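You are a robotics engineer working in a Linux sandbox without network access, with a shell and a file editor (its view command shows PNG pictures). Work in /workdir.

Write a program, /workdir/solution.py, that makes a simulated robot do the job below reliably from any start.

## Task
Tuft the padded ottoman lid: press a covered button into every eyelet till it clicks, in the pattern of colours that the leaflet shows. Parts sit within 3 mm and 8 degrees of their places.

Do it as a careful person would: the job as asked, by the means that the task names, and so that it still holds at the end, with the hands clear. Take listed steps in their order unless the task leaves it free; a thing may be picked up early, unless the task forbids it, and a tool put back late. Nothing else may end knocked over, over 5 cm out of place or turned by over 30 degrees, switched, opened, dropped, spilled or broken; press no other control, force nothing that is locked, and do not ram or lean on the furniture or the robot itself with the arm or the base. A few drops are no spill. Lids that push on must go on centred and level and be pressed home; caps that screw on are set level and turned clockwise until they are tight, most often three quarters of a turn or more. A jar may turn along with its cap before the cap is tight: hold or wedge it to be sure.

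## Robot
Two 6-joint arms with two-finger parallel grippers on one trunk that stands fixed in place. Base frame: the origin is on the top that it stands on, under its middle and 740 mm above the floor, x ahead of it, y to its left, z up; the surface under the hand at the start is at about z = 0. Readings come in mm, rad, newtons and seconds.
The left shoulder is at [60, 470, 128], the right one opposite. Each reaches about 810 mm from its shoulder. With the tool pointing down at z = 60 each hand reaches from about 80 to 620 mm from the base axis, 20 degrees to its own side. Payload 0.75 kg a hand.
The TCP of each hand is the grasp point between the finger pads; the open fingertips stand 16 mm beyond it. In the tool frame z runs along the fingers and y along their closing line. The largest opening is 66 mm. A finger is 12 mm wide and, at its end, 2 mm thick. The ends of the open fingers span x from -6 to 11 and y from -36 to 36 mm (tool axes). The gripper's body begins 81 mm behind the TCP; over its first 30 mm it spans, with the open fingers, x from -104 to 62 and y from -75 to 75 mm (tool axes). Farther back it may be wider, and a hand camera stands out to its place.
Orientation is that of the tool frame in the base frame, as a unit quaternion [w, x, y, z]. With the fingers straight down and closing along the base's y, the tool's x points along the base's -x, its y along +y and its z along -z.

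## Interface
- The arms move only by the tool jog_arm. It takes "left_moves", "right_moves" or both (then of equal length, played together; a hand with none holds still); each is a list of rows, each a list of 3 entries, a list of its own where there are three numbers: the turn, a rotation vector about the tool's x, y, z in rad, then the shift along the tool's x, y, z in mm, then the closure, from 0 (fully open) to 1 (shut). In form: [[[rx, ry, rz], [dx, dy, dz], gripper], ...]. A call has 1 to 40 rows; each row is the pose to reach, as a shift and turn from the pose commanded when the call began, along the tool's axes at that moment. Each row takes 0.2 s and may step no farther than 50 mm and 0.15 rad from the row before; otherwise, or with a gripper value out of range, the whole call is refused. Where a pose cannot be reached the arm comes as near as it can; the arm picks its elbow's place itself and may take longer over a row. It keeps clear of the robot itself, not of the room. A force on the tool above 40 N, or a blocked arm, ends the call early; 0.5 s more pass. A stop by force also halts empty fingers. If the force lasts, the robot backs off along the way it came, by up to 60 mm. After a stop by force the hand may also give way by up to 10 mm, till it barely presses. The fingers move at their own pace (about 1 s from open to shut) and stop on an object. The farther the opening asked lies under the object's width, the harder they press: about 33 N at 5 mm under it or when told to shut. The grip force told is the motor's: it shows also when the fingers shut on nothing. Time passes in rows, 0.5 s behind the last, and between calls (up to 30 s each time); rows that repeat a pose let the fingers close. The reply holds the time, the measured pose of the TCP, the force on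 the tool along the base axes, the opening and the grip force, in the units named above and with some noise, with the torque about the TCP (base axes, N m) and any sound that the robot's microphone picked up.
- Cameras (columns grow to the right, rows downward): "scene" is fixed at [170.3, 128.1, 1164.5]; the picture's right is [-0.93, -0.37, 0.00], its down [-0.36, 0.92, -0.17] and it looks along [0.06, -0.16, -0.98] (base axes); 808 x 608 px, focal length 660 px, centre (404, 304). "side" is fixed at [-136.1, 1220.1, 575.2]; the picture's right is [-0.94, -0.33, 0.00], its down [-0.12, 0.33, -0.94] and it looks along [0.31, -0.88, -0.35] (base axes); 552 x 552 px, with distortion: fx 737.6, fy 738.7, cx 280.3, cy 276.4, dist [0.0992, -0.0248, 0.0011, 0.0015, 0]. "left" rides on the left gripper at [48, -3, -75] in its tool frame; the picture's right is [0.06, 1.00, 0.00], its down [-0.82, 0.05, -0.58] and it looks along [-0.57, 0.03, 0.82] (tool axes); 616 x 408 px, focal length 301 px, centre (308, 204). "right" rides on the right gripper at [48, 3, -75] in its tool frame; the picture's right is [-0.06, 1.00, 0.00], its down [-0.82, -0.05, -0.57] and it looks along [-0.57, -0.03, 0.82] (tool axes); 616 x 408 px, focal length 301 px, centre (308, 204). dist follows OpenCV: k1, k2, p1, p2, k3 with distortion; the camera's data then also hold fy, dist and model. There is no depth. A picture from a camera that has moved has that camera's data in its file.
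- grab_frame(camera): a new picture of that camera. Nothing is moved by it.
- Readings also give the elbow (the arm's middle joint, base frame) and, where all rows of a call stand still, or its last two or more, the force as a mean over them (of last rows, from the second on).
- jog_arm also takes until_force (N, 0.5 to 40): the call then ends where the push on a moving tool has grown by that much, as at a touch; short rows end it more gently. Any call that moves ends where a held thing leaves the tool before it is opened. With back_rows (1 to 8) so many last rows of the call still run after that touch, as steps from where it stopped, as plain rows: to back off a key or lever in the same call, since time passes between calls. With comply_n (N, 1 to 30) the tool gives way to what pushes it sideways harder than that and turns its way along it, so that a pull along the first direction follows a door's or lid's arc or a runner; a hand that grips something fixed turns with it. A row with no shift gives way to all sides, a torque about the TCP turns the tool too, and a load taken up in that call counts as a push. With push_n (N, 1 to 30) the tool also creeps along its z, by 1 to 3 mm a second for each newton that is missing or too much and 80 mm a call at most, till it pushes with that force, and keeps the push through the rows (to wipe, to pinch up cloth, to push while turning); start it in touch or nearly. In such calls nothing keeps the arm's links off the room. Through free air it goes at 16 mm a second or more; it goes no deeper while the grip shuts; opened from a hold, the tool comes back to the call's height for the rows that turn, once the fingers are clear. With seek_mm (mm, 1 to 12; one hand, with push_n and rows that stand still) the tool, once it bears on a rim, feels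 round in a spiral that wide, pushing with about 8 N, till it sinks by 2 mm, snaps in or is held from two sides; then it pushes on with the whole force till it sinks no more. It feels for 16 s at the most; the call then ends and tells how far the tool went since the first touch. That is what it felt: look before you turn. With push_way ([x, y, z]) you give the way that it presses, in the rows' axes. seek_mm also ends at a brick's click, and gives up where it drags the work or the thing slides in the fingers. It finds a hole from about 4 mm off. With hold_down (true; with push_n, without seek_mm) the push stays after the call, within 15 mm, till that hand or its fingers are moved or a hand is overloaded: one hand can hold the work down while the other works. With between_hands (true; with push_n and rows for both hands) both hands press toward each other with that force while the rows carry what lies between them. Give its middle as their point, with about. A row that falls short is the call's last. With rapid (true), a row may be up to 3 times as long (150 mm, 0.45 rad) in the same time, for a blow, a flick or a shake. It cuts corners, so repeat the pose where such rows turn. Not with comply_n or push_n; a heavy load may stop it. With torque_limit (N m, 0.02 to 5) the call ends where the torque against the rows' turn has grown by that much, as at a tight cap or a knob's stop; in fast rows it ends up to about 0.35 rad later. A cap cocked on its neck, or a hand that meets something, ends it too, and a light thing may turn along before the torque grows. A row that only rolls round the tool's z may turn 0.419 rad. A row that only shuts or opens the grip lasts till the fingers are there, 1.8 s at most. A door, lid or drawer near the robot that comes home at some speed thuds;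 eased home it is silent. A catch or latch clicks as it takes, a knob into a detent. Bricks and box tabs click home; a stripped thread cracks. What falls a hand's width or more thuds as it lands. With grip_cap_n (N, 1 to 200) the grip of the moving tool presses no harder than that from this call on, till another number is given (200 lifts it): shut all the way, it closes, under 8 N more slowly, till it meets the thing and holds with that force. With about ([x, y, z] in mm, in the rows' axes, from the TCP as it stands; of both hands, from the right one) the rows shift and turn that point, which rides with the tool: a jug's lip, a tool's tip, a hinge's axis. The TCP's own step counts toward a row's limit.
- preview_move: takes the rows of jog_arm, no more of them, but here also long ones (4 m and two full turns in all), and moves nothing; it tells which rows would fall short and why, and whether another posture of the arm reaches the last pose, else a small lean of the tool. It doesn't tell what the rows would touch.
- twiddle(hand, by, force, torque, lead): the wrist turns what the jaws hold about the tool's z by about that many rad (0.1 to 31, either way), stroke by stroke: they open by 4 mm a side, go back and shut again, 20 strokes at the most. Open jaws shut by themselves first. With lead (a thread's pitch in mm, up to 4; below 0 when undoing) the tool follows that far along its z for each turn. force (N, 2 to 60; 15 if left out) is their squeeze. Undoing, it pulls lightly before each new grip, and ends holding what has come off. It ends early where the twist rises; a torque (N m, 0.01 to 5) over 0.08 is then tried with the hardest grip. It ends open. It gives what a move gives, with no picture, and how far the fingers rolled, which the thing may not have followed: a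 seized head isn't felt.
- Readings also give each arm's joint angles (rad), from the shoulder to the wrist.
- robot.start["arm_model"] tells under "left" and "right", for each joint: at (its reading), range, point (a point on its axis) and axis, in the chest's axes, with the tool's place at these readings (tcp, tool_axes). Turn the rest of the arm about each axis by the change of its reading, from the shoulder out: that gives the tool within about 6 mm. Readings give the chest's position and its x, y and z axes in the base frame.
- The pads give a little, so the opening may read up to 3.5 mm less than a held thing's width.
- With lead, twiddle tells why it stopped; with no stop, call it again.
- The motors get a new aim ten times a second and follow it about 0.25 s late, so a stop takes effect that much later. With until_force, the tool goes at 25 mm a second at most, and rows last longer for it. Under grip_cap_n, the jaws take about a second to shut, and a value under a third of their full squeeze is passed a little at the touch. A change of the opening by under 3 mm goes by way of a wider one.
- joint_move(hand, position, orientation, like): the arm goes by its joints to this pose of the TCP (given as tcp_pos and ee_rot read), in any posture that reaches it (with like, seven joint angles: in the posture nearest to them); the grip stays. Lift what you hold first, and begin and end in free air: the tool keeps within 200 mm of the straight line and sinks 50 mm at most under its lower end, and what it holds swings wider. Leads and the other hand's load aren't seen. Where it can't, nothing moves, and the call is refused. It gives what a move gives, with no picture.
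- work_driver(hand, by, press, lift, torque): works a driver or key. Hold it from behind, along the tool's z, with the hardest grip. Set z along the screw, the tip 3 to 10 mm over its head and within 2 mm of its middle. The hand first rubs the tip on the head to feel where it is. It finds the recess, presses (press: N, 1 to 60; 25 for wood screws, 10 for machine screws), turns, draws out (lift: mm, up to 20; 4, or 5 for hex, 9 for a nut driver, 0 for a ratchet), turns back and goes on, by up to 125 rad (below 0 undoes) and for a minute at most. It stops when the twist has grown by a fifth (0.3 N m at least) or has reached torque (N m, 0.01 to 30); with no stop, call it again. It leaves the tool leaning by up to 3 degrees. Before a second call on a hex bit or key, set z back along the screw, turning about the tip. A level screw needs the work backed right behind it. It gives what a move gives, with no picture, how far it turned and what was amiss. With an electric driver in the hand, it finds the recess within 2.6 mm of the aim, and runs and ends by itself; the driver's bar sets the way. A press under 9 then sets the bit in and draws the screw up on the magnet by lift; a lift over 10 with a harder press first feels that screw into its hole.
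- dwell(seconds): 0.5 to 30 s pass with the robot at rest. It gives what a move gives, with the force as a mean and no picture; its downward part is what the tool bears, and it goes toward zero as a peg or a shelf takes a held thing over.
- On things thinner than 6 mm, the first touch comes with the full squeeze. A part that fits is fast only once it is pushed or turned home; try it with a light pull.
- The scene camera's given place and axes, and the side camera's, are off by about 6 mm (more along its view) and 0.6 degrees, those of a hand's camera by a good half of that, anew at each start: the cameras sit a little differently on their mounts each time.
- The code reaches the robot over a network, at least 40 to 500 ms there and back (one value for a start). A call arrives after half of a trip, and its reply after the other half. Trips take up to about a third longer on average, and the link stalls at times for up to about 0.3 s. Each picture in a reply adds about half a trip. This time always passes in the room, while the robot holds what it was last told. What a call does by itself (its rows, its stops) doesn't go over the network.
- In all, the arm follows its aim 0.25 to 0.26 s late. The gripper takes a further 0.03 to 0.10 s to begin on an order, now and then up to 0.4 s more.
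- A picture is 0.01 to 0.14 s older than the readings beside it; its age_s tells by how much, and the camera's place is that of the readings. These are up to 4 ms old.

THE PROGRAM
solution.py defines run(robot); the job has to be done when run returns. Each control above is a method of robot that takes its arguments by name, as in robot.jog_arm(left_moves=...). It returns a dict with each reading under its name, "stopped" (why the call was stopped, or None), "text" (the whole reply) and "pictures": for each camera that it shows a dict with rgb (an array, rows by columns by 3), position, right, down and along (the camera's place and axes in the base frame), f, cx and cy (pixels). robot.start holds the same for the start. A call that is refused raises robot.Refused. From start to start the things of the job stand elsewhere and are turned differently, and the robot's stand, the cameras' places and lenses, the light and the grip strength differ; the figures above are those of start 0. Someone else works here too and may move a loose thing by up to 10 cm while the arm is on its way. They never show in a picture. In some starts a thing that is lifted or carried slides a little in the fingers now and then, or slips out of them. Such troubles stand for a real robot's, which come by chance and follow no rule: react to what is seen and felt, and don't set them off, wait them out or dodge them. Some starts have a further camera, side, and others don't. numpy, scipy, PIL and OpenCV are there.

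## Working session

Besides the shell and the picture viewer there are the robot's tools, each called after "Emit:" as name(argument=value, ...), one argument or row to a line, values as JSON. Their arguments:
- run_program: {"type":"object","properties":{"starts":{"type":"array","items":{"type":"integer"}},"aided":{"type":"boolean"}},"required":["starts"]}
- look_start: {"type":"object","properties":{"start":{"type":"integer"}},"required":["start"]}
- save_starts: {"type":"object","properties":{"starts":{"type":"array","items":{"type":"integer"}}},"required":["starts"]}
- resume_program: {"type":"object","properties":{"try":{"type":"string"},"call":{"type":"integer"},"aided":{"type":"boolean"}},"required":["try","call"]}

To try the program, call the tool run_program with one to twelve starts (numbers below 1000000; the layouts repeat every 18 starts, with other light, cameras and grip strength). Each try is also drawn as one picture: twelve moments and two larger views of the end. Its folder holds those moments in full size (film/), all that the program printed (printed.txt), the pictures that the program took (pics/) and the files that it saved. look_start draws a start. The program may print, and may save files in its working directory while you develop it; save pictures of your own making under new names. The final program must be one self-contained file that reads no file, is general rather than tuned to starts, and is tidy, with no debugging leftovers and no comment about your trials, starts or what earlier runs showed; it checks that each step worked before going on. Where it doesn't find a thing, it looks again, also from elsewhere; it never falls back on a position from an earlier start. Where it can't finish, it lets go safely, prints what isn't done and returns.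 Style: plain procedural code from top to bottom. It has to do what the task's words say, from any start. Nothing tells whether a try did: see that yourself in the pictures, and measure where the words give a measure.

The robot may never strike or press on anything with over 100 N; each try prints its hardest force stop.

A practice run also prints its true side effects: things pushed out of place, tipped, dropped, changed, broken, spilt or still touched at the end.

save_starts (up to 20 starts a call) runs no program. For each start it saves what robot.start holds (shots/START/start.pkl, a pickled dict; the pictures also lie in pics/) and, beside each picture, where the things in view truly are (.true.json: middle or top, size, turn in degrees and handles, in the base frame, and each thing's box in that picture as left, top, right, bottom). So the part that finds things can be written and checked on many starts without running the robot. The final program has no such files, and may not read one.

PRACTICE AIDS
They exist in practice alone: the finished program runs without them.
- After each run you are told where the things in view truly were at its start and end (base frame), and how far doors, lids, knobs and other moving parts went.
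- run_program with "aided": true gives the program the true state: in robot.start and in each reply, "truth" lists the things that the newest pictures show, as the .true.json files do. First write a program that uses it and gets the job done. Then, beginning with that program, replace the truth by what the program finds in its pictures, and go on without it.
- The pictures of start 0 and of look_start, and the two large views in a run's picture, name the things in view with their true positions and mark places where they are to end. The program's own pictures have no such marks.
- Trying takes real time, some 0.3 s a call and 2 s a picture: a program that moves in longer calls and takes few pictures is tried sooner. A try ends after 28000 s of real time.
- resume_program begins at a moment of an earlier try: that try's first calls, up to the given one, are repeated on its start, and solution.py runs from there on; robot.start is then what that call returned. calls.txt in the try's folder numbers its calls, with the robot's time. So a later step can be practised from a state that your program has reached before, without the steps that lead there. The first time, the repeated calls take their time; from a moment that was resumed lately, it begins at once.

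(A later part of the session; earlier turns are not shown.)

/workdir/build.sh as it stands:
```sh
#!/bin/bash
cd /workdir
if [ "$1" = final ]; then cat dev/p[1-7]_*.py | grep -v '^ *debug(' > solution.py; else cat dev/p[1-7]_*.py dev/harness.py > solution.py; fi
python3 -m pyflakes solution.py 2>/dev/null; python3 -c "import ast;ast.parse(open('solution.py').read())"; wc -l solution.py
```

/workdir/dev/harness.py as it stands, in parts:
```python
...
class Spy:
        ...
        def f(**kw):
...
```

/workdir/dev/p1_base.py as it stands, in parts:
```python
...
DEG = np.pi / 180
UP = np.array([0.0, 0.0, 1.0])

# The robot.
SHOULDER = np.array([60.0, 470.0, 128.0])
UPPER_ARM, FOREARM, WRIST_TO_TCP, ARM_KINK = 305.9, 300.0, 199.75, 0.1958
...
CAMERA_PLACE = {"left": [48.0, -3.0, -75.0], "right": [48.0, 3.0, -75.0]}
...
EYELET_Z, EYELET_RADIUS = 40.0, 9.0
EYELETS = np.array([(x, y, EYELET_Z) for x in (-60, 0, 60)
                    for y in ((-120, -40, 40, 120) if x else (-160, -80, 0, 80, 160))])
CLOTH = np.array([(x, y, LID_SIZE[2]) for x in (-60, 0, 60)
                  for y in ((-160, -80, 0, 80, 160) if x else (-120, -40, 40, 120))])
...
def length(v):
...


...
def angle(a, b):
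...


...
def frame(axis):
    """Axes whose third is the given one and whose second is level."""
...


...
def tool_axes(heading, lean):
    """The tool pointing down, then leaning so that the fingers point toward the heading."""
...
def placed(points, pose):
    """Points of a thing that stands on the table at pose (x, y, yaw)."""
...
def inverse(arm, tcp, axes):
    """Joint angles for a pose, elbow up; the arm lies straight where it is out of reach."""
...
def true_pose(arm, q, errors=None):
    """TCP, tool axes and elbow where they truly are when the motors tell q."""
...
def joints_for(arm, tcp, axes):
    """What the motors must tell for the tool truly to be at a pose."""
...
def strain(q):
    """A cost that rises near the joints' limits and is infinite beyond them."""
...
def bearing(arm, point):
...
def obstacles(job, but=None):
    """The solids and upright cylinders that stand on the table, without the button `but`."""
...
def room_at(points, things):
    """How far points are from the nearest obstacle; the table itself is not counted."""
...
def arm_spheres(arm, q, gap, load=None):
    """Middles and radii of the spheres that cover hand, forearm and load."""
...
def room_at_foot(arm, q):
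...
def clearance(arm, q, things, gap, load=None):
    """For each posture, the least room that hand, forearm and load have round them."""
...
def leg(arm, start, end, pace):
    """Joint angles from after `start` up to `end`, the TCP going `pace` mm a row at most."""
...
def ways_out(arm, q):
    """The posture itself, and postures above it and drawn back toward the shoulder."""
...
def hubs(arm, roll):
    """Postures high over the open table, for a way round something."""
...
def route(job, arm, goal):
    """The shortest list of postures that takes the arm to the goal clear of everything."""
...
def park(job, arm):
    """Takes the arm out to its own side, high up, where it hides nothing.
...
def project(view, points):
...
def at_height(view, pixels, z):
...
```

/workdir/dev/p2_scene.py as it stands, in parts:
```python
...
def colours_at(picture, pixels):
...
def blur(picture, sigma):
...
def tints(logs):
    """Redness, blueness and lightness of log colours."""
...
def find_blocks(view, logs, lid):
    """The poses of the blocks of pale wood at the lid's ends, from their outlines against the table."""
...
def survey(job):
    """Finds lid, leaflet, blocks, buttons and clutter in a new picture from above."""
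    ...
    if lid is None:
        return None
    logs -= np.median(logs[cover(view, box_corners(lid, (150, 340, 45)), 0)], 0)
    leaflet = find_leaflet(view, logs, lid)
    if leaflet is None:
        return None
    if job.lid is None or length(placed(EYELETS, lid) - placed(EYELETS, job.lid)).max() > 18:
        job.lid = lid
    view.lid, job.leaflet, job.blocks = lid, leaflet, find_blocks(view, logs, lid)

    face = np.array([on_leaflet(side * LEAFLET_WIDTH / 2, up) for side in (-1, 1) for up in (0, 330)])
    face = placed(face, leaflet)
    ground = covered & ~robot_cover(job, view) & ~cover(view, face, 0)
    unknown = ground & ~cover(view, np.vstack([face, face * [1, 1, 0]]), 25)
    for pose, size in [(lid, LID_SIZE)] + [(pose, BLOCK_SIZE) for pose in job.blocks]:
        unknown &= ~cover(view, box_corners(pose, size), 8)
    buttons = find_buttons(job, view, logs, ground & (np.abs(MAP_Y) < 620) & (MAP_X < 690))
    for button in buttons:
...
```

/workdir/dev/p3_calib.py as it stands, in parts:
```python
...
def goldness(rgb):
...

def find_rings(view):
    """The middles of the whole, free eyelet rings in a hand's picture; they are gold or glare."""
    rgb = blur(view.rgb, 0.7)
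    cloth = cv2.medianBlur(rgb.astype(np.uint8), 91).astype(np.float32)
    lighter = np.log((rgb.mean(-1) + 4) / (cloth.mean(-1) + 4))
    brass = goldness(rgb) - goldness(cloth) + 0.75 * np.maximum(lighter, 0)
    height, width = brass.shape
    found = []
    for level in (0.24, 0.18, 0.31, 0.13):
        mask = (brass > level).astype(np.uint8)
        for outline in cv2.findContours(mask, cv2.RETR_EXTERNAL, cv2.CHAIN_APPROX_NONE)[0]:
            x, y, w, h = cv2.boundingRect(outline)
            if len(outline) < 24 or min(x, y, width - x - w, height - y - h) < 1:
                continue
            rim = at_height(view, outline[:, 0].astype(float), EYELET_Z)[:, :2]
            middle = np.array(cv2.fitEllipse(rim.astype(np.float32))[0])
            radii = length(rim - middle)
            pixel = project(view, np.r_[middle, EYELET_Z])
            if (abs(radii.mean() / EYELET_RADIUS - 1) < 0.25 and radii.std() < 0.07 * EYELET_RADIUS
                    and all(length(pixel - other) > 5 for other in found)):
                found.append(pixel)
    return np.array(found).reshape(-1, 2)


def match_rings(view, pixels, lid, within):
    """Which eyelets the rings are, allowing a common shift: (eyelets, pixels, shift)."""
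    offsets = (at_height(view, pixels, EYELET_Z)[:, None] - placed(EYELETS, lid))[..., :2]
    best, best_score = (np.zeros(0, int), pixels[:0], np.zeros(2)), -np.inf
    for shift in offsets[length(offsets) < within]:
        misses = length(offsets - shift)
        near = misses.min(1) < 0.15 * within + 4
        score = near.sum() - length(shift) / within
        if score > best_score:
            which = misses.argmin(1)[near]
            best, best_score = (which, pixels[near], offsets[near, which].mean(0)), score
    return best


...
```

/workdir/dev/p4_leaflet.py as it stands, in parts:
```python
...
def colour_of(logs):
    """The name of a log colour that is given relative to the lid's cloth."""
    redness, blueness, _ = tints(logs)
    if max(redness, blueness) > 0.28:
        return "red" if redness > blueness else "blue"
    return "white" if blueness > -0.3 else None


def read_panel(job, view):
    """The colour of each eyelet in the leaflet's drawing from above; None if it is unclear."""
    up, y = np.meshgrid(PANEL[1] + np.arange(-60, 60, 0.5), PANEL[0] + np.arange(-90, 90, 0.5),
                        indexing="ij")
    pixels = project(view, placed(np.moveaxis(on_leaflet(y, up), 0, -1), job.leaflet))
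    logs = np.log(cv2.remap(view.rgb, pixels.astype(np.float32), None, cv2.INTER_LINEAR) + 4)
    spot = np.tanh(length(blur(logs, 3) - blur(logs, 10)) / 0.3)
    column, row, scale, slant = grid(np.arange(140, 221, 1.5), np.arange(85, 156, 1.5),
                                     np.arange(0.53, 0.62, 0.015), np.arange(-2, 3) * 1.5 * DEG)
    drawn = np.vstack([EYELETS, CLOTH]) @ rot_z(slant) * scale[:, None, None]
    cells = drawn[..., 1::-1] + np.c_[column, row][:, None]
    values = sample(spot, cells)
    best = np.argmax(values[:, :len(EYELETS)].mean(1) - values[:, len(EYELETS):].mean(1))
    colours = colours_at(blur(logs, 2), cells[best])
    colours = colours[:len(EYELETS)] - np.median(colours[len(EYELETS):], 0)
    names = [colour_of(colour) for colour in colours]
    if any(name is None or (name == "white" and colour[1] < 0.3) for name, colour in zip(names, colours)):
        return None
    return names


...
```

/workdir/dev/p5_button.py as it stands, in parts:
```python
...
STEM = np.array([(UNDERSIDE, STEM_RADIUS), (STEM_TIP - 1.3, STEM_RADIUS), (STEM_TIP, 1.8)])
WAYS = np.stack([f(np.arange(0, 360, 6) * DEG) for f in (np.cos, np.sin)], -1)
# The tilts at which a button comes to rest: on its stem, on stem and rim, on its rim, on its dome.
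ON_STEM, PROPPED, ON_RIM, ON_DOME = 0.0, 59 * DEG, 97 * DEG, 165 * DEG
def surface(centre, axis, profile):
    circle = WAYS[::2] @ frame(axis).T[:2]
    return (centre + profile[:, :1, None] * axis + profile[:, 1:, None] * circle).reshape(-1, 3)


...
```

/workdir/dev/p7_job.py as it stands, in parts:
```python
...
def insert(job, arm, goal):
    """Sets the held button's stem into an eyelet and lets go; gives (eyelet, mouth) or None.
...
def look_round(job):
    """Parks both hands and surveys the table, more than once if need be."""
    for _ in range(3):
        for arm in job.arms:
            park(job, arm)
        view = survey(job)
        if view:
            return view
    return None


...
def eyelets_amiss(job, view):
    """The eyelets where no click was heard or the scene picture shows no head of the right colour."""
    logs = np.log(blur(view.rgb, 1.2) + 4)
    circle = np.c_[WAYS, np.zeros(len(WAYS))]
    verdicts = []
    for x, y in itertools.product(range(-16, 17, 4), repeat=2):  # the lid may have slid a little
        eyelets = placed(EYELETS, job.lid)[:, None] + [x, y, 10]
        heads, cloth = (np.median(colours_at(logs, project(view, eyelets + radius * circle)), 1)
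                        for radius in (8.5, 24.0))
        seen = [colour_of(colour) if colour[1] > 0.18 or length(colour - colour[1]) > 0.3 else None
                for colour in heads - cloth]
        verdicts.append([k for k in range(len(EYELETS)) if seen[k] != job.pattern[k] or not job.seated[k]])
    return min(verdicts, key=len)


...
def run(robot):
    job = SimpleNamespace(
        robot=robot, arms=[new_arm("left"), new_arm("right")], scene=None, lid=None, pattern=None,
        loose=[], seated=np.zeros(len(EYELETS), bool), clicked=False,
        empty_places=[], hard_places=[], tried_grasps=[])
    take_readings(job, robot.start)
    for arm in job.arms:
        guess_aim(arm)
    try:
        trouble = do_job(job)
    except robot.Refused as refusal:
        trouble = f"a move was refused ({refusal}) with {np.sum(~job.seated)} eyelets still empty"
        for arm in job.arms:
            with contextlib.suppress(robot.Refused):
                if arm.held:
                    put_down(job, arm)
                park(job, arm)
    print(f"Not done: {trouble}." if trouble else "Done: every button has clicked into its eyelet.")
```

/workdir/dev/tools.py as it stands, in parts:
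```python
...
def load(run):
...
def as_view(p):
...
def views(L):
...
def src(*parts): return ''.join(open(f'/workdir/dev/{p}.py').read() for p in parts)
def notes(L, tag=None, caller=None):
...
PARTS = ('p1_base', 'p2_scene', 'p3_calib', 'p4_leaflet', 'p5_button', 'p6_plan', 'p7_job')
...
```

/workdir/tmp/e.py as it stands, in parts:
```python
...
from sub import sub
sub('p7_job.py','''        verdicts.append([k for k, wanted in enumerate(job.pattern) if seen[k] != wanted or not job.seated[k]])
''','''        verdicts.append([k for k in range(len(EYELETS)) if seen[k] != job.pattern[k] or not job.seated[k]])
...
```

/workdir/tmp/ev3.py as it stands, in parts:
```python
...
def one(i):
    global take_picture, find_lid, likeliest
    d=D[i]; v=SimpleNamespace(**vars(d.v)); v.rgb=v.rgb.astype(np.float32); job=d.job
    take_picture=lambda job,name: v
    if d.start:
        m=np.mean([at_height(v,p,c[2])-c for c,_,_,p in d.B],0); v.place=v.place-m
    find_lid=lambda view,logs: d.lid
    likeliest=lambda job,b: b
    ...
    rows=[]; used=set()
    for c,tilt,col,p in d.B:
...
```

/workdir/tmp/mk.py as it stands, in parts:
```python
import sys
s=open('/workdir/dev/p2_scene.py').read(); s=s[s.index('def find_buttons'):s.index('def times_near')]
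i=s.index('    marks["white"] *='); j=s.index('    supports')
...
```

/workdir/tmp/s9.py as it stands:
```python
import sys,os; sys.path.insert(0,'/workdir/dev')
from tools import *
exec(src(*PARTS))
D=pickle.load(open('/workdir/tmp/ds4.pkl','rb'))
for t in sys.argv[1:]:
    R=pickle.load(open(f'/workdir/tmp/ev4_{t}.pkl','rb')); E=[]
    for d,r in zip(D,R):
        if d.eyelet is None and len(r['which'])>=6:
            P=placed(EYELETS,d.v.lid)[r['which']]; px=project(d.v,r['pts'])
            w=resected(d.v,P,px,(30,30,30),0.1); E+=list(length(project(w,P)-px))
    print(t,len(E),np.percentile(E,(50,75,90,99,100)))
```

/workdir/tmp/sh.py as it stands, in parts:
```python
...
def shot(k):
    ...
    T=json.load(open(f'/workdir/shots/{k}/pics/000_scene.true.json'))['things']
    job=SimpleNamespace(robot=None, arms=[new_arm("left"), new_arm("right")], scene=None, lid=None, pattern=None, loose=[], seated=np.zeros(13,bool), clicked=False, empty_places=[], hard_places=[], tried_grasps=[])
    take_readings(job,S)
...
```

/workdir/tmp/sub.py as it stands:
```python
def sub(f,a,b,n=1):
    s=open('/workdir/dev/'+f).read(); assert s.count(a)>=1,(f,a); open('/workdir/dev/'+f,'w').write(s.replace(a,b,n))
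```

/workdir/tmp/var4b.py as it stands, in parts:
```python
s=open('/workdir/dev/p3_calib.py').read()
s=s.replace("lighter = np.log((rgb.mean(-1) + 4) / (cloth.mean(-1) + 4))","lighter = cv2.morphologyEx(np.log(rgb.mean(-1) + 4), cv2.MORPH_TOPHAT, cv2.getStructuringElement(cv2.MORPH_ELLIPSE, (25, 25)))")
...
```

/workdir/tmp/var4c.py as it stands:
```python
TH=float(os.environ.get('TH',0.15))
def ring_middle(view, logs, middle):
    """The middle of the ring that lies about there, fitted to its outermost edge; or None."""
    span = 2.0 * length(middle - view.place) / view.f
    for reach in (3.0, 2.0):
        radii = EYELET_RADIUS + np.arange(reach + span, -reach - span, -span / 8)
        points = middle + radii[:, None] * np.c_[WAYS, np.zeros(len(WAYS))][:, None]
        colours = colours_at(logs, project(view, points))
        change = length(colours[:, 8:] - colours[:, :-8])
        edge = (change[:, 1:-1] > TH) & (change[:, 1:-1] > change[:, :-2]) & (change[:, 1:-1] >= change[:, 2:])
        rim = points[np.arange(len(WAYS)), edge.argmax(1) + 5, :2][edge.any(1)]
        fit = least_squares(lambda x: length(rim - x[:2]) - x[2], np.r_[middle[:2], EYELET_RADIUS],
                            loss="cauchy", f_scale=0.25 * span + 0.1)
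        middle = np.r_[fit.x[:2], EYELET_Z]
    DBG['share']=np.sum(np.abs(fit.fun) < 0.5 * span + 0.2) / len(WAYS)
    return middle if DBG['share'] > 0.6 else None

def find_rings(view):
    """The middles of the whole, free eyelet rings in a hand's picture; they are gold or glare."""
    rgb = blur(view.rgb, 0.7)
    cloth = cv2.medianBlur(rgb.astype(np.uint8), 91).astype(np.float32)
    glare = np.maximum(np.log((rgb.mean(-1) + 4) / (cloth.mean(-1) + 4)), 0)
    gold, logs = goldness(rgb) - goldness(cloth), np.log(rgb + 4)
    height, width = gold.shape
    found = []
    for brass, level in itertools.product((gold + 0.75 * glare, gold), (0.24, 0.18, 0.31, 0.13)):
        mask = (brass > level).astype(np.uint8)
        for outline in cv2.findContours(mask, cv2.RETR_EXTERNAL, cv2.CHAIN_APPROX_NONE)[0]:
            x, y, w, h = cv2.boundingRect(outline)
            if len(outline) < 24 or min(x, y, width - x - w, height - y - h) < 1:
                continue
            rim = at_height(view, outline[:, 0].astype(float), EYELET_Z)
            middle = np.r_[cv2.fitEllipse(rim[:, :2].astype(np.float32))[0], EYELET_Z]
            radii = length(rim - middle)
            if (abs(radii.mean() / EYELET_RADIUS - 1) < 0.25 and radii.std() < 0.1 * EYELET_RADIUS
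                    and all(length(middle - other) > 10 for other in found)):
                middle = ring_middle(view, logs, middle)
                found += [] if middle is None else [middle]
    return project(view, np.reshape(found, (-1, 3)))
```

View /workdir/tmp/m0.png

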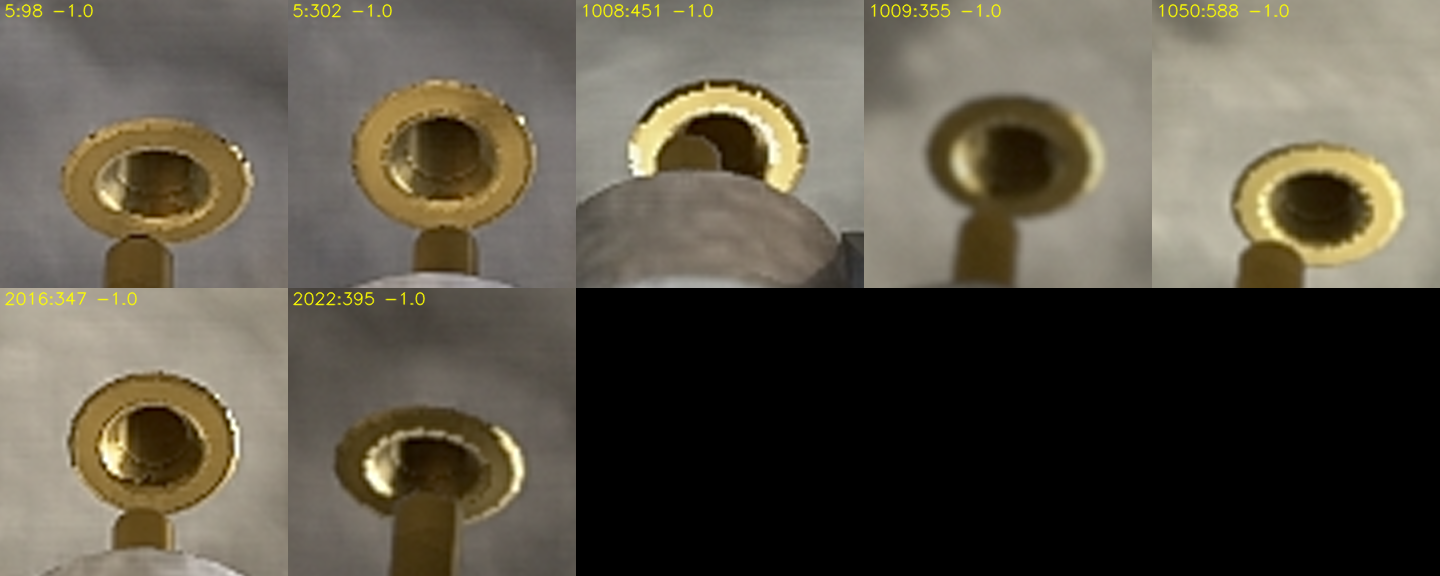

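```bash
cd /workdir && export OMP_NUM_THREADS=1 OPENBLAS_NUM_THREADS=1; python3 - <<'EOF'
import sys; sys.path.insert(0,'/workdir/tmp')
from sub import sub
s=open('dev/p3_calib.py').read()
old=s[s.index('def find_rings'):s.index('def match_rings')]
sub('p3_calib.py',old,'''def ring_middle(view, logs, middle):
    """The middle of the ring that lies about there, fitted to its outermost edge; or None."""
    pixel = length(middle - view.place) / view.f
    for reach in (3 + 2 * pixel, 2 + 2 * pixel):
        points = middle + (EYELET_RADIUS + np.arange(reach, -reach, -pixel / 4))[:, None] * CIRCLE[:, None]
        colours = colours_at(logs, project(view, points))
        change = length(colours[:, 8:] - colours[:, :-8])
        edge = change[:, 1:-1] >= np.maximum(np.maximum(change[:, :-2], change[:, 2:]), 0.15)
        rim = points[np.arange(len(CIRCLE)), edge.argmax(1) + 5, :2]
        fit = least_squares(lambda x: length(rim - x[:2]) - x[2], np.r_[middle[:2], EYELET_RADIUS],
                            loss="cauchy", f_scale=pixel / 2 + 0.1)
        middle = np.r_[fit.x[:2], EYELET_Z]
    return middle if np.mean(edge.any(1) & (np.abs(fit.fun) < pixel + 0.2)) > 0.6 else None


def find_rings(view):
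    """The pixels of the whole, free eyelets' middles in a hand's picture; their rings are gold or glare."""
    rgb = blur(view.rgb, 0.7)
    logs, cloth = np.log(rgb + 4), cv2.medianBlur(rgb.astype(np.uint8), 91).astype(np.float32)
    gold = goldness(rgb) - goldness(cloth)
    glare = np.maximum(np.log((rgb.mean(-1) + 4) / (cloth.mean(-1) + 4)), 0)
    height, width = gold.shape
    found = []
    for brass, level in itertools.product((gold + 0.75 * glare, gold), (0.24, 0.18, 0.31, 0.13)):
        mask = (brass > level).astype(np.uint8)
        for outline in cv2.findContours(mask, cv2.RETR_EXTERNAL, cv2.CHAIN_APPROX_NONE)[0]:
            x, y, w, h = cv2.boundingRect(outline)
            if len(outline) < 24 or min(x, y, width - x - w, height - y - h) < 1:
                continue
            rim = at_height(view, outline[:, 0].astype(float), EYELET_Z)
            middle = np.r_[cv2.fitEllipse(rim[:, :2].astype(np.float32))[0], EYELET_Z]
            radii = length(rim - middle)
            if (abs(radii.mean() / EYELET_RADIUS - 1) < 0.25 and radii.std() < 0.1 * EYELET_RADIUS
                    and all(length(middle - other) > 10 for other in found)):
                middle = ring_middle(view, logs, middle)
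                found += [] if middle is None else [middle]
    return project(view, np.reshape(found, (-1, 3)))


''')
sub('p5_button.py','''WAYS = np.stack([f(np.arange(0, 360, 6) * DEG) for f in (np.cos, np.sin)], -1)
''','')
sub('p1_base.py','''UP = np.array([0.0, 0.0, 1.0])
''','''UP = np.array([0.0, 0.0, 1.0])
CIRCLE = np.array([(np.cos(a), np.sin(a), 0.0) for a in np.arange(0, 360, 6) * DEG])
WAYS = CIRCLE[:, :2]
''')
sub('p7_job.py','''    circle = np.c_[WAYS, np.zeros(len(WAYS))]
''','')
sub('p7_job.py','radius * circle','radius * CIRCLE')
sub('p5_button.py','circle = WAYS[::2] @ frame(axis).T[:2]','circle = CIRCLE[::2] @ frame(axis).T')
EOF
python3 tmp/ev4.py d; python3 tmp/s9.py d
cat > tmp/s10.py <<'EOF'
import sys,os,collections; sys.path.insert(0,'/workdir/dev')
from tools import *
exec(src(*PARTS))
C=collections.defaultdict(list)
for run in sorted(os.listdir('runs')):
    if run[:3] not in sys.argv[1:] or not os.path.exists(f'runs/{run}/log.pkl'): continue
    for m in notes(load(run),'fit_button'):
        if m.share>0.55: C[m.colour].append((*tints(m.logs)[:2],m.share,int(run[9:]),m.n))
for c,v in C.items():
    v=np.array(v); print(c,len(v),'red',np.percentile(v[:,0],(0,1,50,99,100)),'blue',np.percentile(v[:,1],(0,1,50,99,100)))
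    k=0 if c=='red' else 1; o=np.argsort(v[:,k]); print(' low',v[o[:4]].round(2).tolist()); print(' high',v[o[-4:]].round(2).tolist())
EOF
python3 tmp/s10.py 018 021
```

```text
hover 502 missed 7 of 2020: 0 ['5:98', '5:302', '1008:451', '1009:355', '1050:588', '2016:347', '2022:395'] []
calib rings 3719 2020: [7, 9, 6, 11, 6, 8, 5, 7, 7, 9, 11, 7, 8, 5] unmatched 85 t 0.16
vs base mm [0.29 0.5  0.79 2.39]
d 3495 [0.17 0.31 0.51 1.02 2.05]
red 292 red [0.42 0.59 0.74 0.87 0.91] blue [-0.16 -0.05  0.1   0.19  0.24]
 low [[0.42, 0.12, 0.88, 2020.0, 202.0], [0.47, 0.11, 0.94, 2020.0, 204.0], [0.57, 0.0, 0.82, 2016.0, 123.0], [0.59, 0.02, 0.98, 2016.0, 126.0]]
 high [[0.87, -0.06, 0.96, 1010.0, 82.0], [0.87, 0.01, 0.97, 1010.0, 106.0], [0.89, -0.07, 1.0, 2016.0, 152.0], [0.91, 0.01, 0.99, 1008.0, 61.0]]
blue 370 red [-0.46 -0.43 -0.27 -0.2  -0.15] blue [0.4  0.45 0.53 0.7  0.71]
 low [[-0.15, 0.4, 0.97, 1008.0, 251.0], [-0.21, 0.43, 0.97, 1010.0, 131.0], [-0.21, 0.45, 0.97, 1010.0, 133.0], [-0.19, 0.45, 0.94, 2016.0, 222.0]]
 high [[-0.44, 0.7, 0.99, 2020.0, 422.0], [-0.42, 0.71, 0.93, 2020.0, 316.0], [-0.45, 0.71, 0.87, 2020.0, 420.0], [-0.41, 0.71, 1.0, 2020.0, 329.0]]
white 530 red [-0.13 -0.1  -0.03  0.08  0.14] blue [-0.14 -0.05  0.08  0.16  0.19]
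 low [[0.14, -0.14, 0.86, 1008.0, 543.0], [0.11, -0.12, 0.71, 1020.0, 384.0], [0.1, -0.09, 0.92, 1020.0, 379.0], [0.08, -0.06, 0.97, 1008.0, 536.0]]
 high [[-0.1, 0.17, 1.0, 1021.0, 450.0], [-0.11, 0.17, 0.97, 1021.0, 509.0], [-0.13, 0.18, 1.0, 1021.0, 412.0], [-0.12, 0.19, 1.0, 1021.0, 409.0]]
```

```bash
cd /workdir && sed -i 's/max(redness, blueness) > 0.28/max(redness, blueness) > 0.3/' dev/p4_leaflet.py; ls runs/020_start2022 runs/020_start2022/pics | tail -14; tail -22 runs/020_start2022/calls.txt | cut -c1-200; cat dev/p6_plan.py
```

```text
423_left.json
423_left.png
425_left.json
425_left.png
432_left.json
432_left.png
438_left.json
438_left.png
444_left.json
444_left.png
450_left.json
450_left.png
456_scene.json
456_scene.png
389 905.1 s jog_arm
390 907.4 s jog_arm
391 908.9 s jog_arm
392 911.0 s jog_arm
393 911.4 s grab_frame
394 914.4 s jog_arm
395 916.9 s jog_arm
396 919.0 s jog_arm
397 920.5 s jog_arm
398 922.7 s jog_arm
399 923.0 s grab_frame
400 925.8 s jog_arm
401 928.3 s jog_arm
402 930.4 s jog_arm
403 931.7 s jog_arm
404 933.5 s jog_arm
405 933.9 s grab_frame
406 935.9 s jog_arm
407 938.0 s jog_arm
408 940.8 s jog_arm
409 942.7 s jog_arm
410 945.2 s grab_frame


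# ---------------------------------------------------------------- planning

# A hold is a button's pose in the tool frame. Its slant is the angle from the fingers to the
# stem, toward the camera: the tool leans by as much over the eyelet, and from about 15 degrees
# on the camera sees the stem's tip.
SLANTS = np.arange(-172.5, 180.1, 7.5) * DEG
ROLLS = rot_z(np.arange(0, 360, 15) * DEG)
APPROACH, HOVER, INSERTED = 40.0, 17.0, 9.0
DETOUR = 14.0  # the cost of laying a button down to take it again


def slanted_hold(slant, depth=12.0, along=0.0):
    """The hold by the point that lies so far along the button's axis, so deep in the fingers."""
    axis = tilted(np.pi - slant, 0.0)
    return SimpleNamespace(centre=np.array([1.0, 0.0, depth]) - along * axis, axis=axis)


def slanted_grip(slants, depth, along, **more):
    return SimpleNamespace(holds=slanted_hold(slants, depth, along), **more,
                           detour=DETOUR + angle(tilted(slants, 0.0), tilted(20 * DEG, 0.0)) / (12 * DEG))


def edge_grip():
    """Pinches the top of a lying head from back and front, which needs no room beside it."""
    askew, side, dip = grid(np.arange(-30, 31, 15) * DEG, (-1, 1), np.arange(0, 31, 15) * DEG)
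    holds = SimpleNamespace(axis=unit(np.c_[np.tan(askew), side, np.tan(dip)]),
                            centre=np.c_[1 + 0 * dip, 0 * dip, 21 - 5 * np.sin(dip)])
    return SimpleNamespace(holds=holds, gap=30.0, width=EDGE, handicap=3.0,
                           detour=DETOUR + 6 + (askew ** 2 + dip ** 2) / (25 * DEG) ** 2)


# A grip is a family of holds, with the fingers' opening before and after they shut. Only a
# button that is held by its rim can go into an eyelet.
RIM, EDGE, STALK = 24.0, 12.0, 6.0
GRIPS = [slanted_grip(SLANTS, depth, 0.0, gap=gap, width=RIM, handicap=handicap)
         for depth, gap, handicap in ((12, 46, 0), (12, 35, 1), (14.5, 46, 1.5), (14.5, 35, 2.5))]
GRIPS += [slanted_grip(SLANTS[np.abs(SLANTS) > 110 * DEG], 12, 17.0, gap=22, width=STALK, handicap=1.0),
          edge_grip()]


def postures(arm, hold, centre, axis):
    """For every roll about its axis, the joint angles that bring a held button to a pose."""
    axes = frame(axis) @ ROLLS @ np.swapaxes(frame(hold.axis), -1, -2)[..., None, :, :]
    return joints_for(arm, centre - (axes @ hold.centre[..., None, :, None])[..., 0], axes)


def working_cost(arm, q, things, gap, least, ample):
    """The cost of postures that must be come down to, with the fingers closing about level."""
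    axes = true_pose(arm, q)[1]
    lean, skew = angle(axes[..., 2], -UP), np.abs(axes[..., 2, 1])
    cost = (lean / (45 * DEG)) ** 4 + (skew / 0.3) ** 2 + 0.3 * strain(shifted(arm, q, APPROACH * UP))
    fit = (lean < 58 * DEG) & (skew < 0.52) & np.isfinite(cost)
    cost[~fit] = np.inf
    cost[fit] += pose_cost(arm, q[fit], things, gap, least, ample)
    return cost


def over_eyelet(job, arm, hold, eyelet):
    """Postures that bring the stem's tip to the mouth of an eyelet, and their cost."""
    q = postures(arm, hold, placed(EYELETS[eyelet], job.lid) + STEM_TIP * UP, -UP)
    return q, working_cost(arm, q, obstacles(job), 40.0, -2.0, 6.0)


def eyelet_costs(job, arm, eyelet):
    """For each slant of the hold, what it costs this arm to fill the eyelet."""
    cost = np.interp(SLANTS / DEG, (-16, 8, 15, 22, 30, 46), (7, 5, 2, 0, 0, 1), np.inf, np.inf)
    fit = np.isfinite(cost)
    cost[fit] += over_eyelet(job, arm, slanted_hold(SLANTS[fit]), eyelet)[1].min(1)
    return cost


def plan_goal(job, button):
    """The free eyelets of the button's colour, with what taking each costs the other buttons."""
    eyelets = free_eyelets(job, button.colour)
    costs = np.array([[eyelet_costs(job, arm, k) for k in eyelets] for arm in job.arms])
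    others = np.zeros((0, len(eyelets)))
    for other in job.loose:
        if other.colour == button.colour and other is not button:
            far = np.array([length(other.centre - arm.shoulder) / 600 for arm in job.arms])
            others = np.vstack([others, np.minimum((costs.min(2) + far[:, None] ** 16).min(0), DETOUR)])
    rests = [np.delete(others, k, 1) for k in range(len(eyelets))]
    extra = np.array([rest[linear_sum_assignment(rest)].sum() for rest in rests])
    extra = 0.7 * (extra - extra.min())
    direct = {arm.name: (cost + extra[:, None]).min(0) for arm, cost in zip(job.arms, costs)}
    return SimpleNamespace(eyelets=eyelets, extra=extra, direct=direct)


def plan_grasp(job, button, goal, arms, grips=GRIPS, least=1.0):
    """The best grasp of a button, counting what is left to do after it; None if there is none."""
    things, plans = obstacles(job, button), []
    for arm, grip in itertools.product(arms, grips):
        q = postures(arm, grip.holds, button.centre, button.axis)
        onward = np.minimum(goal.direct[arm.name] if grip.width == RIM else np.inf, grip.detour)
        cost = working_cost(arm, q, things, grip.gap, least, 7.0) + onward[:, None] + grip.handicap
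        for name, place, tried in job.tried_grasps:
            if name == arm.name and times_near([place], button):
                cost += 3.0 * (length(q - tried) < 0.4)
        k, roll = np.unravel_index(cost.argmin(), cost.shape)
        plans.append(SimpleNamespace(
            cost=cost[k, roll], arm=arm, q=q[k, roll], grip=grip, direct=onward[k] < grip.detour[k],
            hold=SimpleNamespace(centre=grip.holds.centre[k], axis=grip.holds.axis[k])))
    best = min(plans, key=lambda plan: plan.cost)
    return best if np.isfinite(best.cost) else None


def free_spots(job, arms):
    """A few places on the open table that these arms reach well."""
    x, y = grid(np.arange(90, 600, 12), np.arange(-420, 421, 12))
    points = np.c_[x, y, np.full(x.shape, 10.0)]
    room = room_at(points, obstacles(job))
    cost = np.where(room < 35, np.inf, np.clip((90 - room) / 30, 0, 2) ** 2)
    for arm in arms:
        cost += (np.maximum(np.abs(length(points - arm.shoulder) - 410) - 70, 0) / 60) ** 2
    places = []
    while len(places) < 6 and np.isfinite(cost.min()):
        places.append((points[cost.argmin()] * [1, 1, 0], cost.min()))
        cost[length(points - places[-1][0]) < 60] = np.inf
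    return places


def plan_lay_down(job, arm, goal):
    """The posture at which to let the held button go so that the next grasp is the best."""
    taker = min(job.arms, key=lambda a: goal.direct[a.name].min() + 4.0 * (a is not arm))
    things, best, best_cost = obstacles(job), None, np.inf
    for rest, tilts, at_least in ((PROPPED, (56, 68), 0), (ON_RIM, (86, 102, 115), DETOUR),
                                  (ON_DOME, (155, 175), DETOUR + 6)):
        for (spot, spot_cost), yaw in itertools.product(free_spots(job, (arm, taker)),
                                                        np.arange(0, 360, 22.5) * DEG):
            axes = tilted(np.array(tilts) * DEG, yaw)
            q = np.vstack([postures(arm, arm.held, spot + resting_height(a) * UP, a) for a in axes])
            cost = working_cost(arm, q, things, 44.0, 0.0, 3.0) + 0.5 * spot_cost
            cost += np.repeat(np.abs(np.array(tilts) - rest / DEG) / 10, len(ROLLS))
            if cost.min() + at_least >= best_cost:
                continue
            axis = tilted(rest, yaw)
            lying = SimpleNamespace(centre=spot + resting_height(axis) * UP, axis=axis)
            onward = plan_grasp(job, lying, goal, [taker], GRIPS[:1])
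            if onward and cost.min() + onward.cost < best_cost:
                best, best_cost = q[cost.argmin()], cost.min() + onward.cost
                debug(lying=lying, cost=best_cost, onward=onward)
    return best
```

```bash
cd /workdir && export OMP_NUM_THREADS=1; ls runs/020_start2022/pics/*.json | tail -9; cat runs/020_start2022/printed.txt; tail -8 runs/020_start2022/calls.txt; cat runs/020_start2022/pics/450_left.json | head -c 900; ls runs/020_start2022
```

```text
runs/020_start2022/pics/413_right.json
runs/020_start2022/pics/418_left.json
runs/020_start2022/pics/423_left.json
runs/020_start2022/pics/425_left.json
runs/020_start2022/pics/432_left.json
runs/020_start2022/pics/438_left.json
runs/020_start2022/pics/444_left.json
runs/020_start2022/pics/450_left.json
runs/020_start2022/pics/456_scene.json
Not done: no button is pressed home for white at eyelet 1, blue at eyelet 2, blue at eyelet 3, white at eyelet 4, white at eyelet 8, red at eyelet 9, blue at eyelet 11, blue at eyelet 12.
403 931.7 s jog_arm
404 933.5 s jog_arm
405 933.9 s grab_frame
406 935.9 s jog_arm
407 938.0 s jog_arm
408 940.8 s jog_arm
409 942.7 s jog_arm
410 945.2 s grab_frame
{"position": [352.3, -72.9, 105.7], "right": [0.3966, 0.9013, -0.1743], "down": [0.168, 0.1153, 0.979], "along": [0.9025, -0.4176, -0.1058], "f": 301.3, "cx": 308.0, "cy": 204.0, "age_s": 0.021}calls.txt
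film
film.png
pics
printed.txt
solution.py
```

```bash
cd /workdir && export OMP_NUM_THREADS=1; cat > tmp/s11.py <<'EOF'
import sys,os; sys.path.insert(0,'/workdir/dev')
from tools import *
exec(src(*PARTS))
L=load('021_start2022'); job=notes(L,'survey')[-2].job; arm=job.arms[0]
p=json.load(open('runs/020_start2022/pics/450_left.json')); p['rgb']=[0]; v=as_view(p)
axes=v.axes@arm.eye_axes.T; tcp=v.place-axes@CAMERA_PLACE['left']
q=inverse(arm,tcp,axes); print(q,true_pose(arm,q)[0],angle(axes[:,2],-UP)/DEG, job.leaflet, job.lid)
job.seated[:]=True; job.loose=[]; arm.held=None; arm.gap=arm.asked_gap=0.
home=arm.shoulder + [110, -arm.sign * 225, 205]; goal=inverse(arm,home,tool_axes(bearing(arm,home),0.))
mouth=placed(EYELETS,job.lid)[9]; print(mouth)
for z in (50,60,70,80,90,100):
    tcp,axes,_=true_pose(arm,q); arm.q=joints_for(arm,np.r_[mouth[:2]-axes[:2,2]*15,z],axes)
    r=route(job,arm,goal); print(z,arm.q,strain(arm.q),clearance(arm,arm.q,obstacles(job),0.),len(ways_out(arm,arm.q)),r and len(r))
EOF
python3 tmp/s11.py
```

```text
[ 1.12  0.83  0.95 -0.67  0.69  1.1 ] [ 429.33 -113.63   96.21] 49.49436248910357 [529.21 -18.58   0.02] [370.43   0.77   0.05]
[ 436.76 -115.85   40.  ]
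50 [ 1.12  0.87  1.04 -0.79  0.6   1.25] 0.28940833936949895 -14.780653408868616 11 3
60 [ 1.12  0.86  1.03 -0.77  0.62  1.22] 0.2629279074218996 -8.780649711898121 11 3
70 [ 1.12  0.84  1.02 -0.75  0.63  1.2 ] 0.2413698832014355 1.219354803405409 11 3
80 [ 1.12  0.83  1.01 -0.72  0.65  1.17] 0.2255996197305624 11.21936012818442 11 None
90 [ 1.12  0.82  1.   -0.7   0.67  1.14] 0.2131667879166239 21.219366250753467 11 None
100 [ 1.12  0.81  0.98 -0.68  0.69  1.11] 0.20135822767920408 21.45758289601895 11 None
```

```bash
cd /workdir && export OMP_NUM_THREADS=1; cat >> tmp/s11.py <<'EOF'
arm.q=joints_for(arm,np.r_[mouth[:2]-axes[:2,2]*15,90],axes); things=obstacles(job)
for a in ways_out(arm,arm.q)[1:]:
    path=np.array(leg(arm,arm.q,a,22)); print(true_pose(arm,a)[0].round(),clearance(arm,path,things,0.).round())
pts,rad=arm_spheres(arm,arm.q,0.); r=room_at(pts,things)-rad; o=np.argsort(r)[:4]; print(pts[o],r[o])
for a in hubs(arm,0.5):
    path=np.array(leg(arm,ways_out(arm,arm.q)[-1],a,22)); print(true_pose(arm,a)[0].round(),clearance(arm,path,things,0.).round().min())
    path=np.array(leg(arm,a,goal,22)); print('   ',clearance(arm,path,things,0.).round().min())
EOF
python3 tmp/s11.py | tail -25
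```

```text
100 [ 1.12  0.81  0.98 -0.68  0.69  1.11] 0.20135822767920408 21.45758289601895 11 None
[389. -51.  90.] [13.  2. -4.  5.]
[341.  25.  90.] [15.  7. -2. -1.  6. 15.  4.  4. 11.  9.]
[ 427. -110.  135.] [21. 20. 18.]
[389. -51. 135.] [13.  3.  0. 13. 19.]
[341.  25. 135.] [13.  3.  0. 12. 16. 10. 18. 19.  4.]
[ 427. -110.  190.] [22. 21. 19. 18. 16.]
[389. -51. 190.] [14.  5.  4. 18. 25. 32.]
[341.  25. 190.] [13.  3.  4. 18. 18. 24. 34. 26. 32. 38.]
[389. -51. 280.] [18. 12.  7.  3. 14. 24. 35. 44. 54. 63.]
[341.  25. 280.] [15.  7.  1. 14. 27. 29. 41. 53. 57. 68. 73. 83. 92.]
[[ 434.89 -113.02   75.22]
 [ 433.96 -114.79   75.35]
 [ 433.96 -114.79   75.35]
 [ 433.04 -116.56   75.49]] [21.22 21.35 21.35 21.49]
[331. 636. 294.] -4.0
    12.0
[378. 478. 294.] -8.0
    15.0
[353. 343. 294.] -10.0
    9.0
[272. 231. 294.] 13.0
    9.0
[178. 173. 294.] 47.0
    14.0
```

```bash
cd /workdir && export OMP_NUM_THREADS=1; cat >> tmp/s11.py <<'EOF'
print([(np.round(p).tolist(),s.tolist()) for p,s in job.clutter if s[2]>50])
def why(q):
    pts,rad=arm_spheres(arm,q,0.); S,P=things
    r=[((room_at(pts,([s],[]))-rad).min(),'solid',i,np.argmin(room_at(pts,([s],[]))-rad)) for i,s in enumerate(S)]+[((room_at(pts,([],[p]))-rad).min(),'post',i,np.argmin(room_at(pts,([],[p]))-rad)) for i,p in enumerate(P)]+[(room_at_foot(arm,q),'foot',0,0)]
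    r=min(r); return round(r[0]),r[1],r[2],len(pts)-r[3],pts[r[3]].round()
print(len(things[0]))
for q in leg(arm,arm.q,ways_out(arm,arm.q)[-1],22)[:4]: print(why(q))
print(why(goal))
for q in leg(arm,hubs(arm,0.5)[4],goal,22)[::4]: print(why(q))
EOF
python3 tmp/s11.py | tail -18
```

```text
[178. 173. 294.] 47.0
    14.0
[([144.0, 691.0, 0.0], [36.0, 172.0, 270.0]), ([308.0, 673.0, 0.0], [188.0, 228.0, 270.0]), ([327.0, 353.0, 0.0], [222.0, 210.0, 270.0]), ([584.0, 583.0, 0.0], [142.0, 188.0, 270.0])]
15
(15, 'solid', 12, np.int64(1), array([189., 188., 288.]))
(7, 'solid', 12, np.int64(1), array([184., 197., 302.]))
(1, 'solid', 12, np.int64(1), array([179., 206., 316.]))
(14, 'solid', 12, np.int64(1), array([173., 215., 329.]))
(43, 'solid', 6, np.int64(131), array([164., 702., 313.]))
(39, 'solid', 12, np.int64(85), array([191., 209., 312.]))
(14, 'solid', 12, np.int64(130), array([259., 239., 284.]))
(18, 'solid', 12, np.int64(130), array([307., 307., 288.]))
(23, 'solid', 12, np.int64(130), array([334., 383., 293.]))
(27, 'solid', 12, np.int64(131), array([351., 464., 297.]))
(31, 'solid', 11, np.int64(131), array([333., 541., 301.]))
(35, 'solid', 11, np.int64(131), array([296., 608., 305.]))
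(38, 'solid', 11, np.int64(131), array([244., 661., 308.]))
(42, 'solid', 6, np.int64(131), array([181., 696., 312.]))
```

```bash
cd /workdir && export OMP_NUM_THREADS=1 OPENBLAS_NUM_THREADS=1; python3 - <<'EOF'
import sys; sys.path.insert(0,'/workdir/tmp')
from sub import sub
sub('p7_job.py','''    for _ in range(3):
        for arm in job.arms:
            park(job, arm)
        view = survey(job)
        if view:
            return view
    return None
''','''    for _ in range(3):
        parked = [park(job, arm) for arm in job.arms]
        view = survey(job)
        if view and all(parked):
            break
    return view
''')
sub('p2_scene.py','''    view.lid, job.leaflet, job.blocks = lid, leaflet, find_blocks(view, logs, lid)
''','''    view.lid, job.leaflet = lid, leaflet
    job.blocks = max(find_blocks(view, logs, lid), job.blocks, key=len)
''')
sub('p7_job.py','''        loose=[], seated=np.zeros(len(EYELETS), bool), clicked=False,''','''        blocks=[], loose=[], seated=np.zeros(len(EYELETS), bool), clicked=False,''')
EOF
sed -i 's/loose=\[\], seated/blocks=[], loose=[], seated/' tmp/sh.py; sed -i 's/job=d.job$/job=d.job; job.blocks=[]/' tmp/ev3.py
cat > tmp/s12.py <<'EOF'
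# lid + leaflet finder scores and panel reading on logged data
exec(open('/workdir/tmp/sh.py').read())
for run in sorted(os.listdir('runs')):
    if run[:3] not in sys.argv[1:] or not os.path.exists(f'runs/{run}/log.pkl'): continue
    L=load(run); m=notes(L,'do_job')[0]; V=[v for v in views(L) if v.at<m.at][-2:]
    M=[]
    _c=colour_of
    def colour_of(l): M.append(np.array(tints(l))); return _c(l)
    r=[read_panel(m.job,v) for v in V]; colour_of=_c
    M=np.array(M); pat=np.array(list('wbbwrwrwrwbbw'*2))
    print(run,[x and ''.join(c[0] for c in x)=='wbbwrwrwrwbbw' for x in r],'red min %.2f blue min %.2f white max b %.2f min light %.2f'%(M[pat=='r',0].min(),M[pat=='b',1].min(),M[pat=='w',1].max(),M[pat=='w',2].min()))
EOF
python3 tmp/s12.py 018 021
```

```text
018_start1008 [True, True] red min 0.67 blue min 0.56 white max b 0.10 min light 0.51
018_start1009 [True, True] red min 0.78 blue min 0.59 white max b 0.09 min light 0.53
018_start1010 [True, True] red min 0.70 blue min 0.56 white max b 0.09 min light 0.53
018_start1018 [True, True] red min 0.70 blue min 0.56 white max b 0.09 min light 0.54
018_start1020 [True, True] red min 0.72 blue min 0.58 white max b 0.10 min light 0.54
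018_start1021 [True, True] red min 0.70 blue min 0.55 white max b 0.09 min light 0.54
018_start1029 [True, True] red min 0.78 blue min 0.59 white max b 0.09 min light 0.56
018_start1030 [True, True] red min 0.77 blue min 0.56 white max b 0.08 min light 0.57
018_start1031 [True, True] red min 0.72 blue min 0.57 white max b 0.09 min light 0.54
018_start1033 [True, True] red min 0.77 blue min 0.58 white max b 0.09 min light 0.56
018_start1035 [True, True] red min 0.77 blue min 0.59 white max b 0.11 min light 0.54
018_start1040 [True, True] red min 0.69 blue min 0.56 white max b 0.07 min light 0.54
021_start2016 [True, True] red min 0.75 blue min 0.55 white max b 0.11 min light 0.54
021_start2020 [True, True] red min 0.81 blue min 0.59 white max b 0.10 min light 0.56
021_start2022 [True, True] red min 0.77 blue min 0.59 white max b 0.10 min light 0.55
```

```bash
cd /workdir && export OMP_NUM_THREADS=1 OPENBLAS_NUM_THREADS=1; python3 - <<'EOF'
import sys; sys.path.insert(0,'/workdir/tmp')
from sub import sub
sub('p4_leaflet.py','''    colours = colours[:len(EYELETS)] - np.median(colours[len(EYELETS):], 0)
''','''    beside = length(EYELETS[:, None] - CLOTH).argsort(1)[:, :3]
    colours = colours[:len(EYELETS)] - np.median(colours[len(EYELETS):][beside], 1)
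''')
EOF
python3 tmp/s12.py 021; ./build.sh
```

```text
021_start2016 [True, True] red min 0.74 blue min 0.56 white max b 0.11 min light 0.54
021_start2020 [True, True] red min 0.81 blue min 0.58 white max b 0.10 min light 0.56
021_start2022 [True, True] red min 0.77 blue min 0.59 white max b 0.10 min light 0.56
1812 solution.py
```

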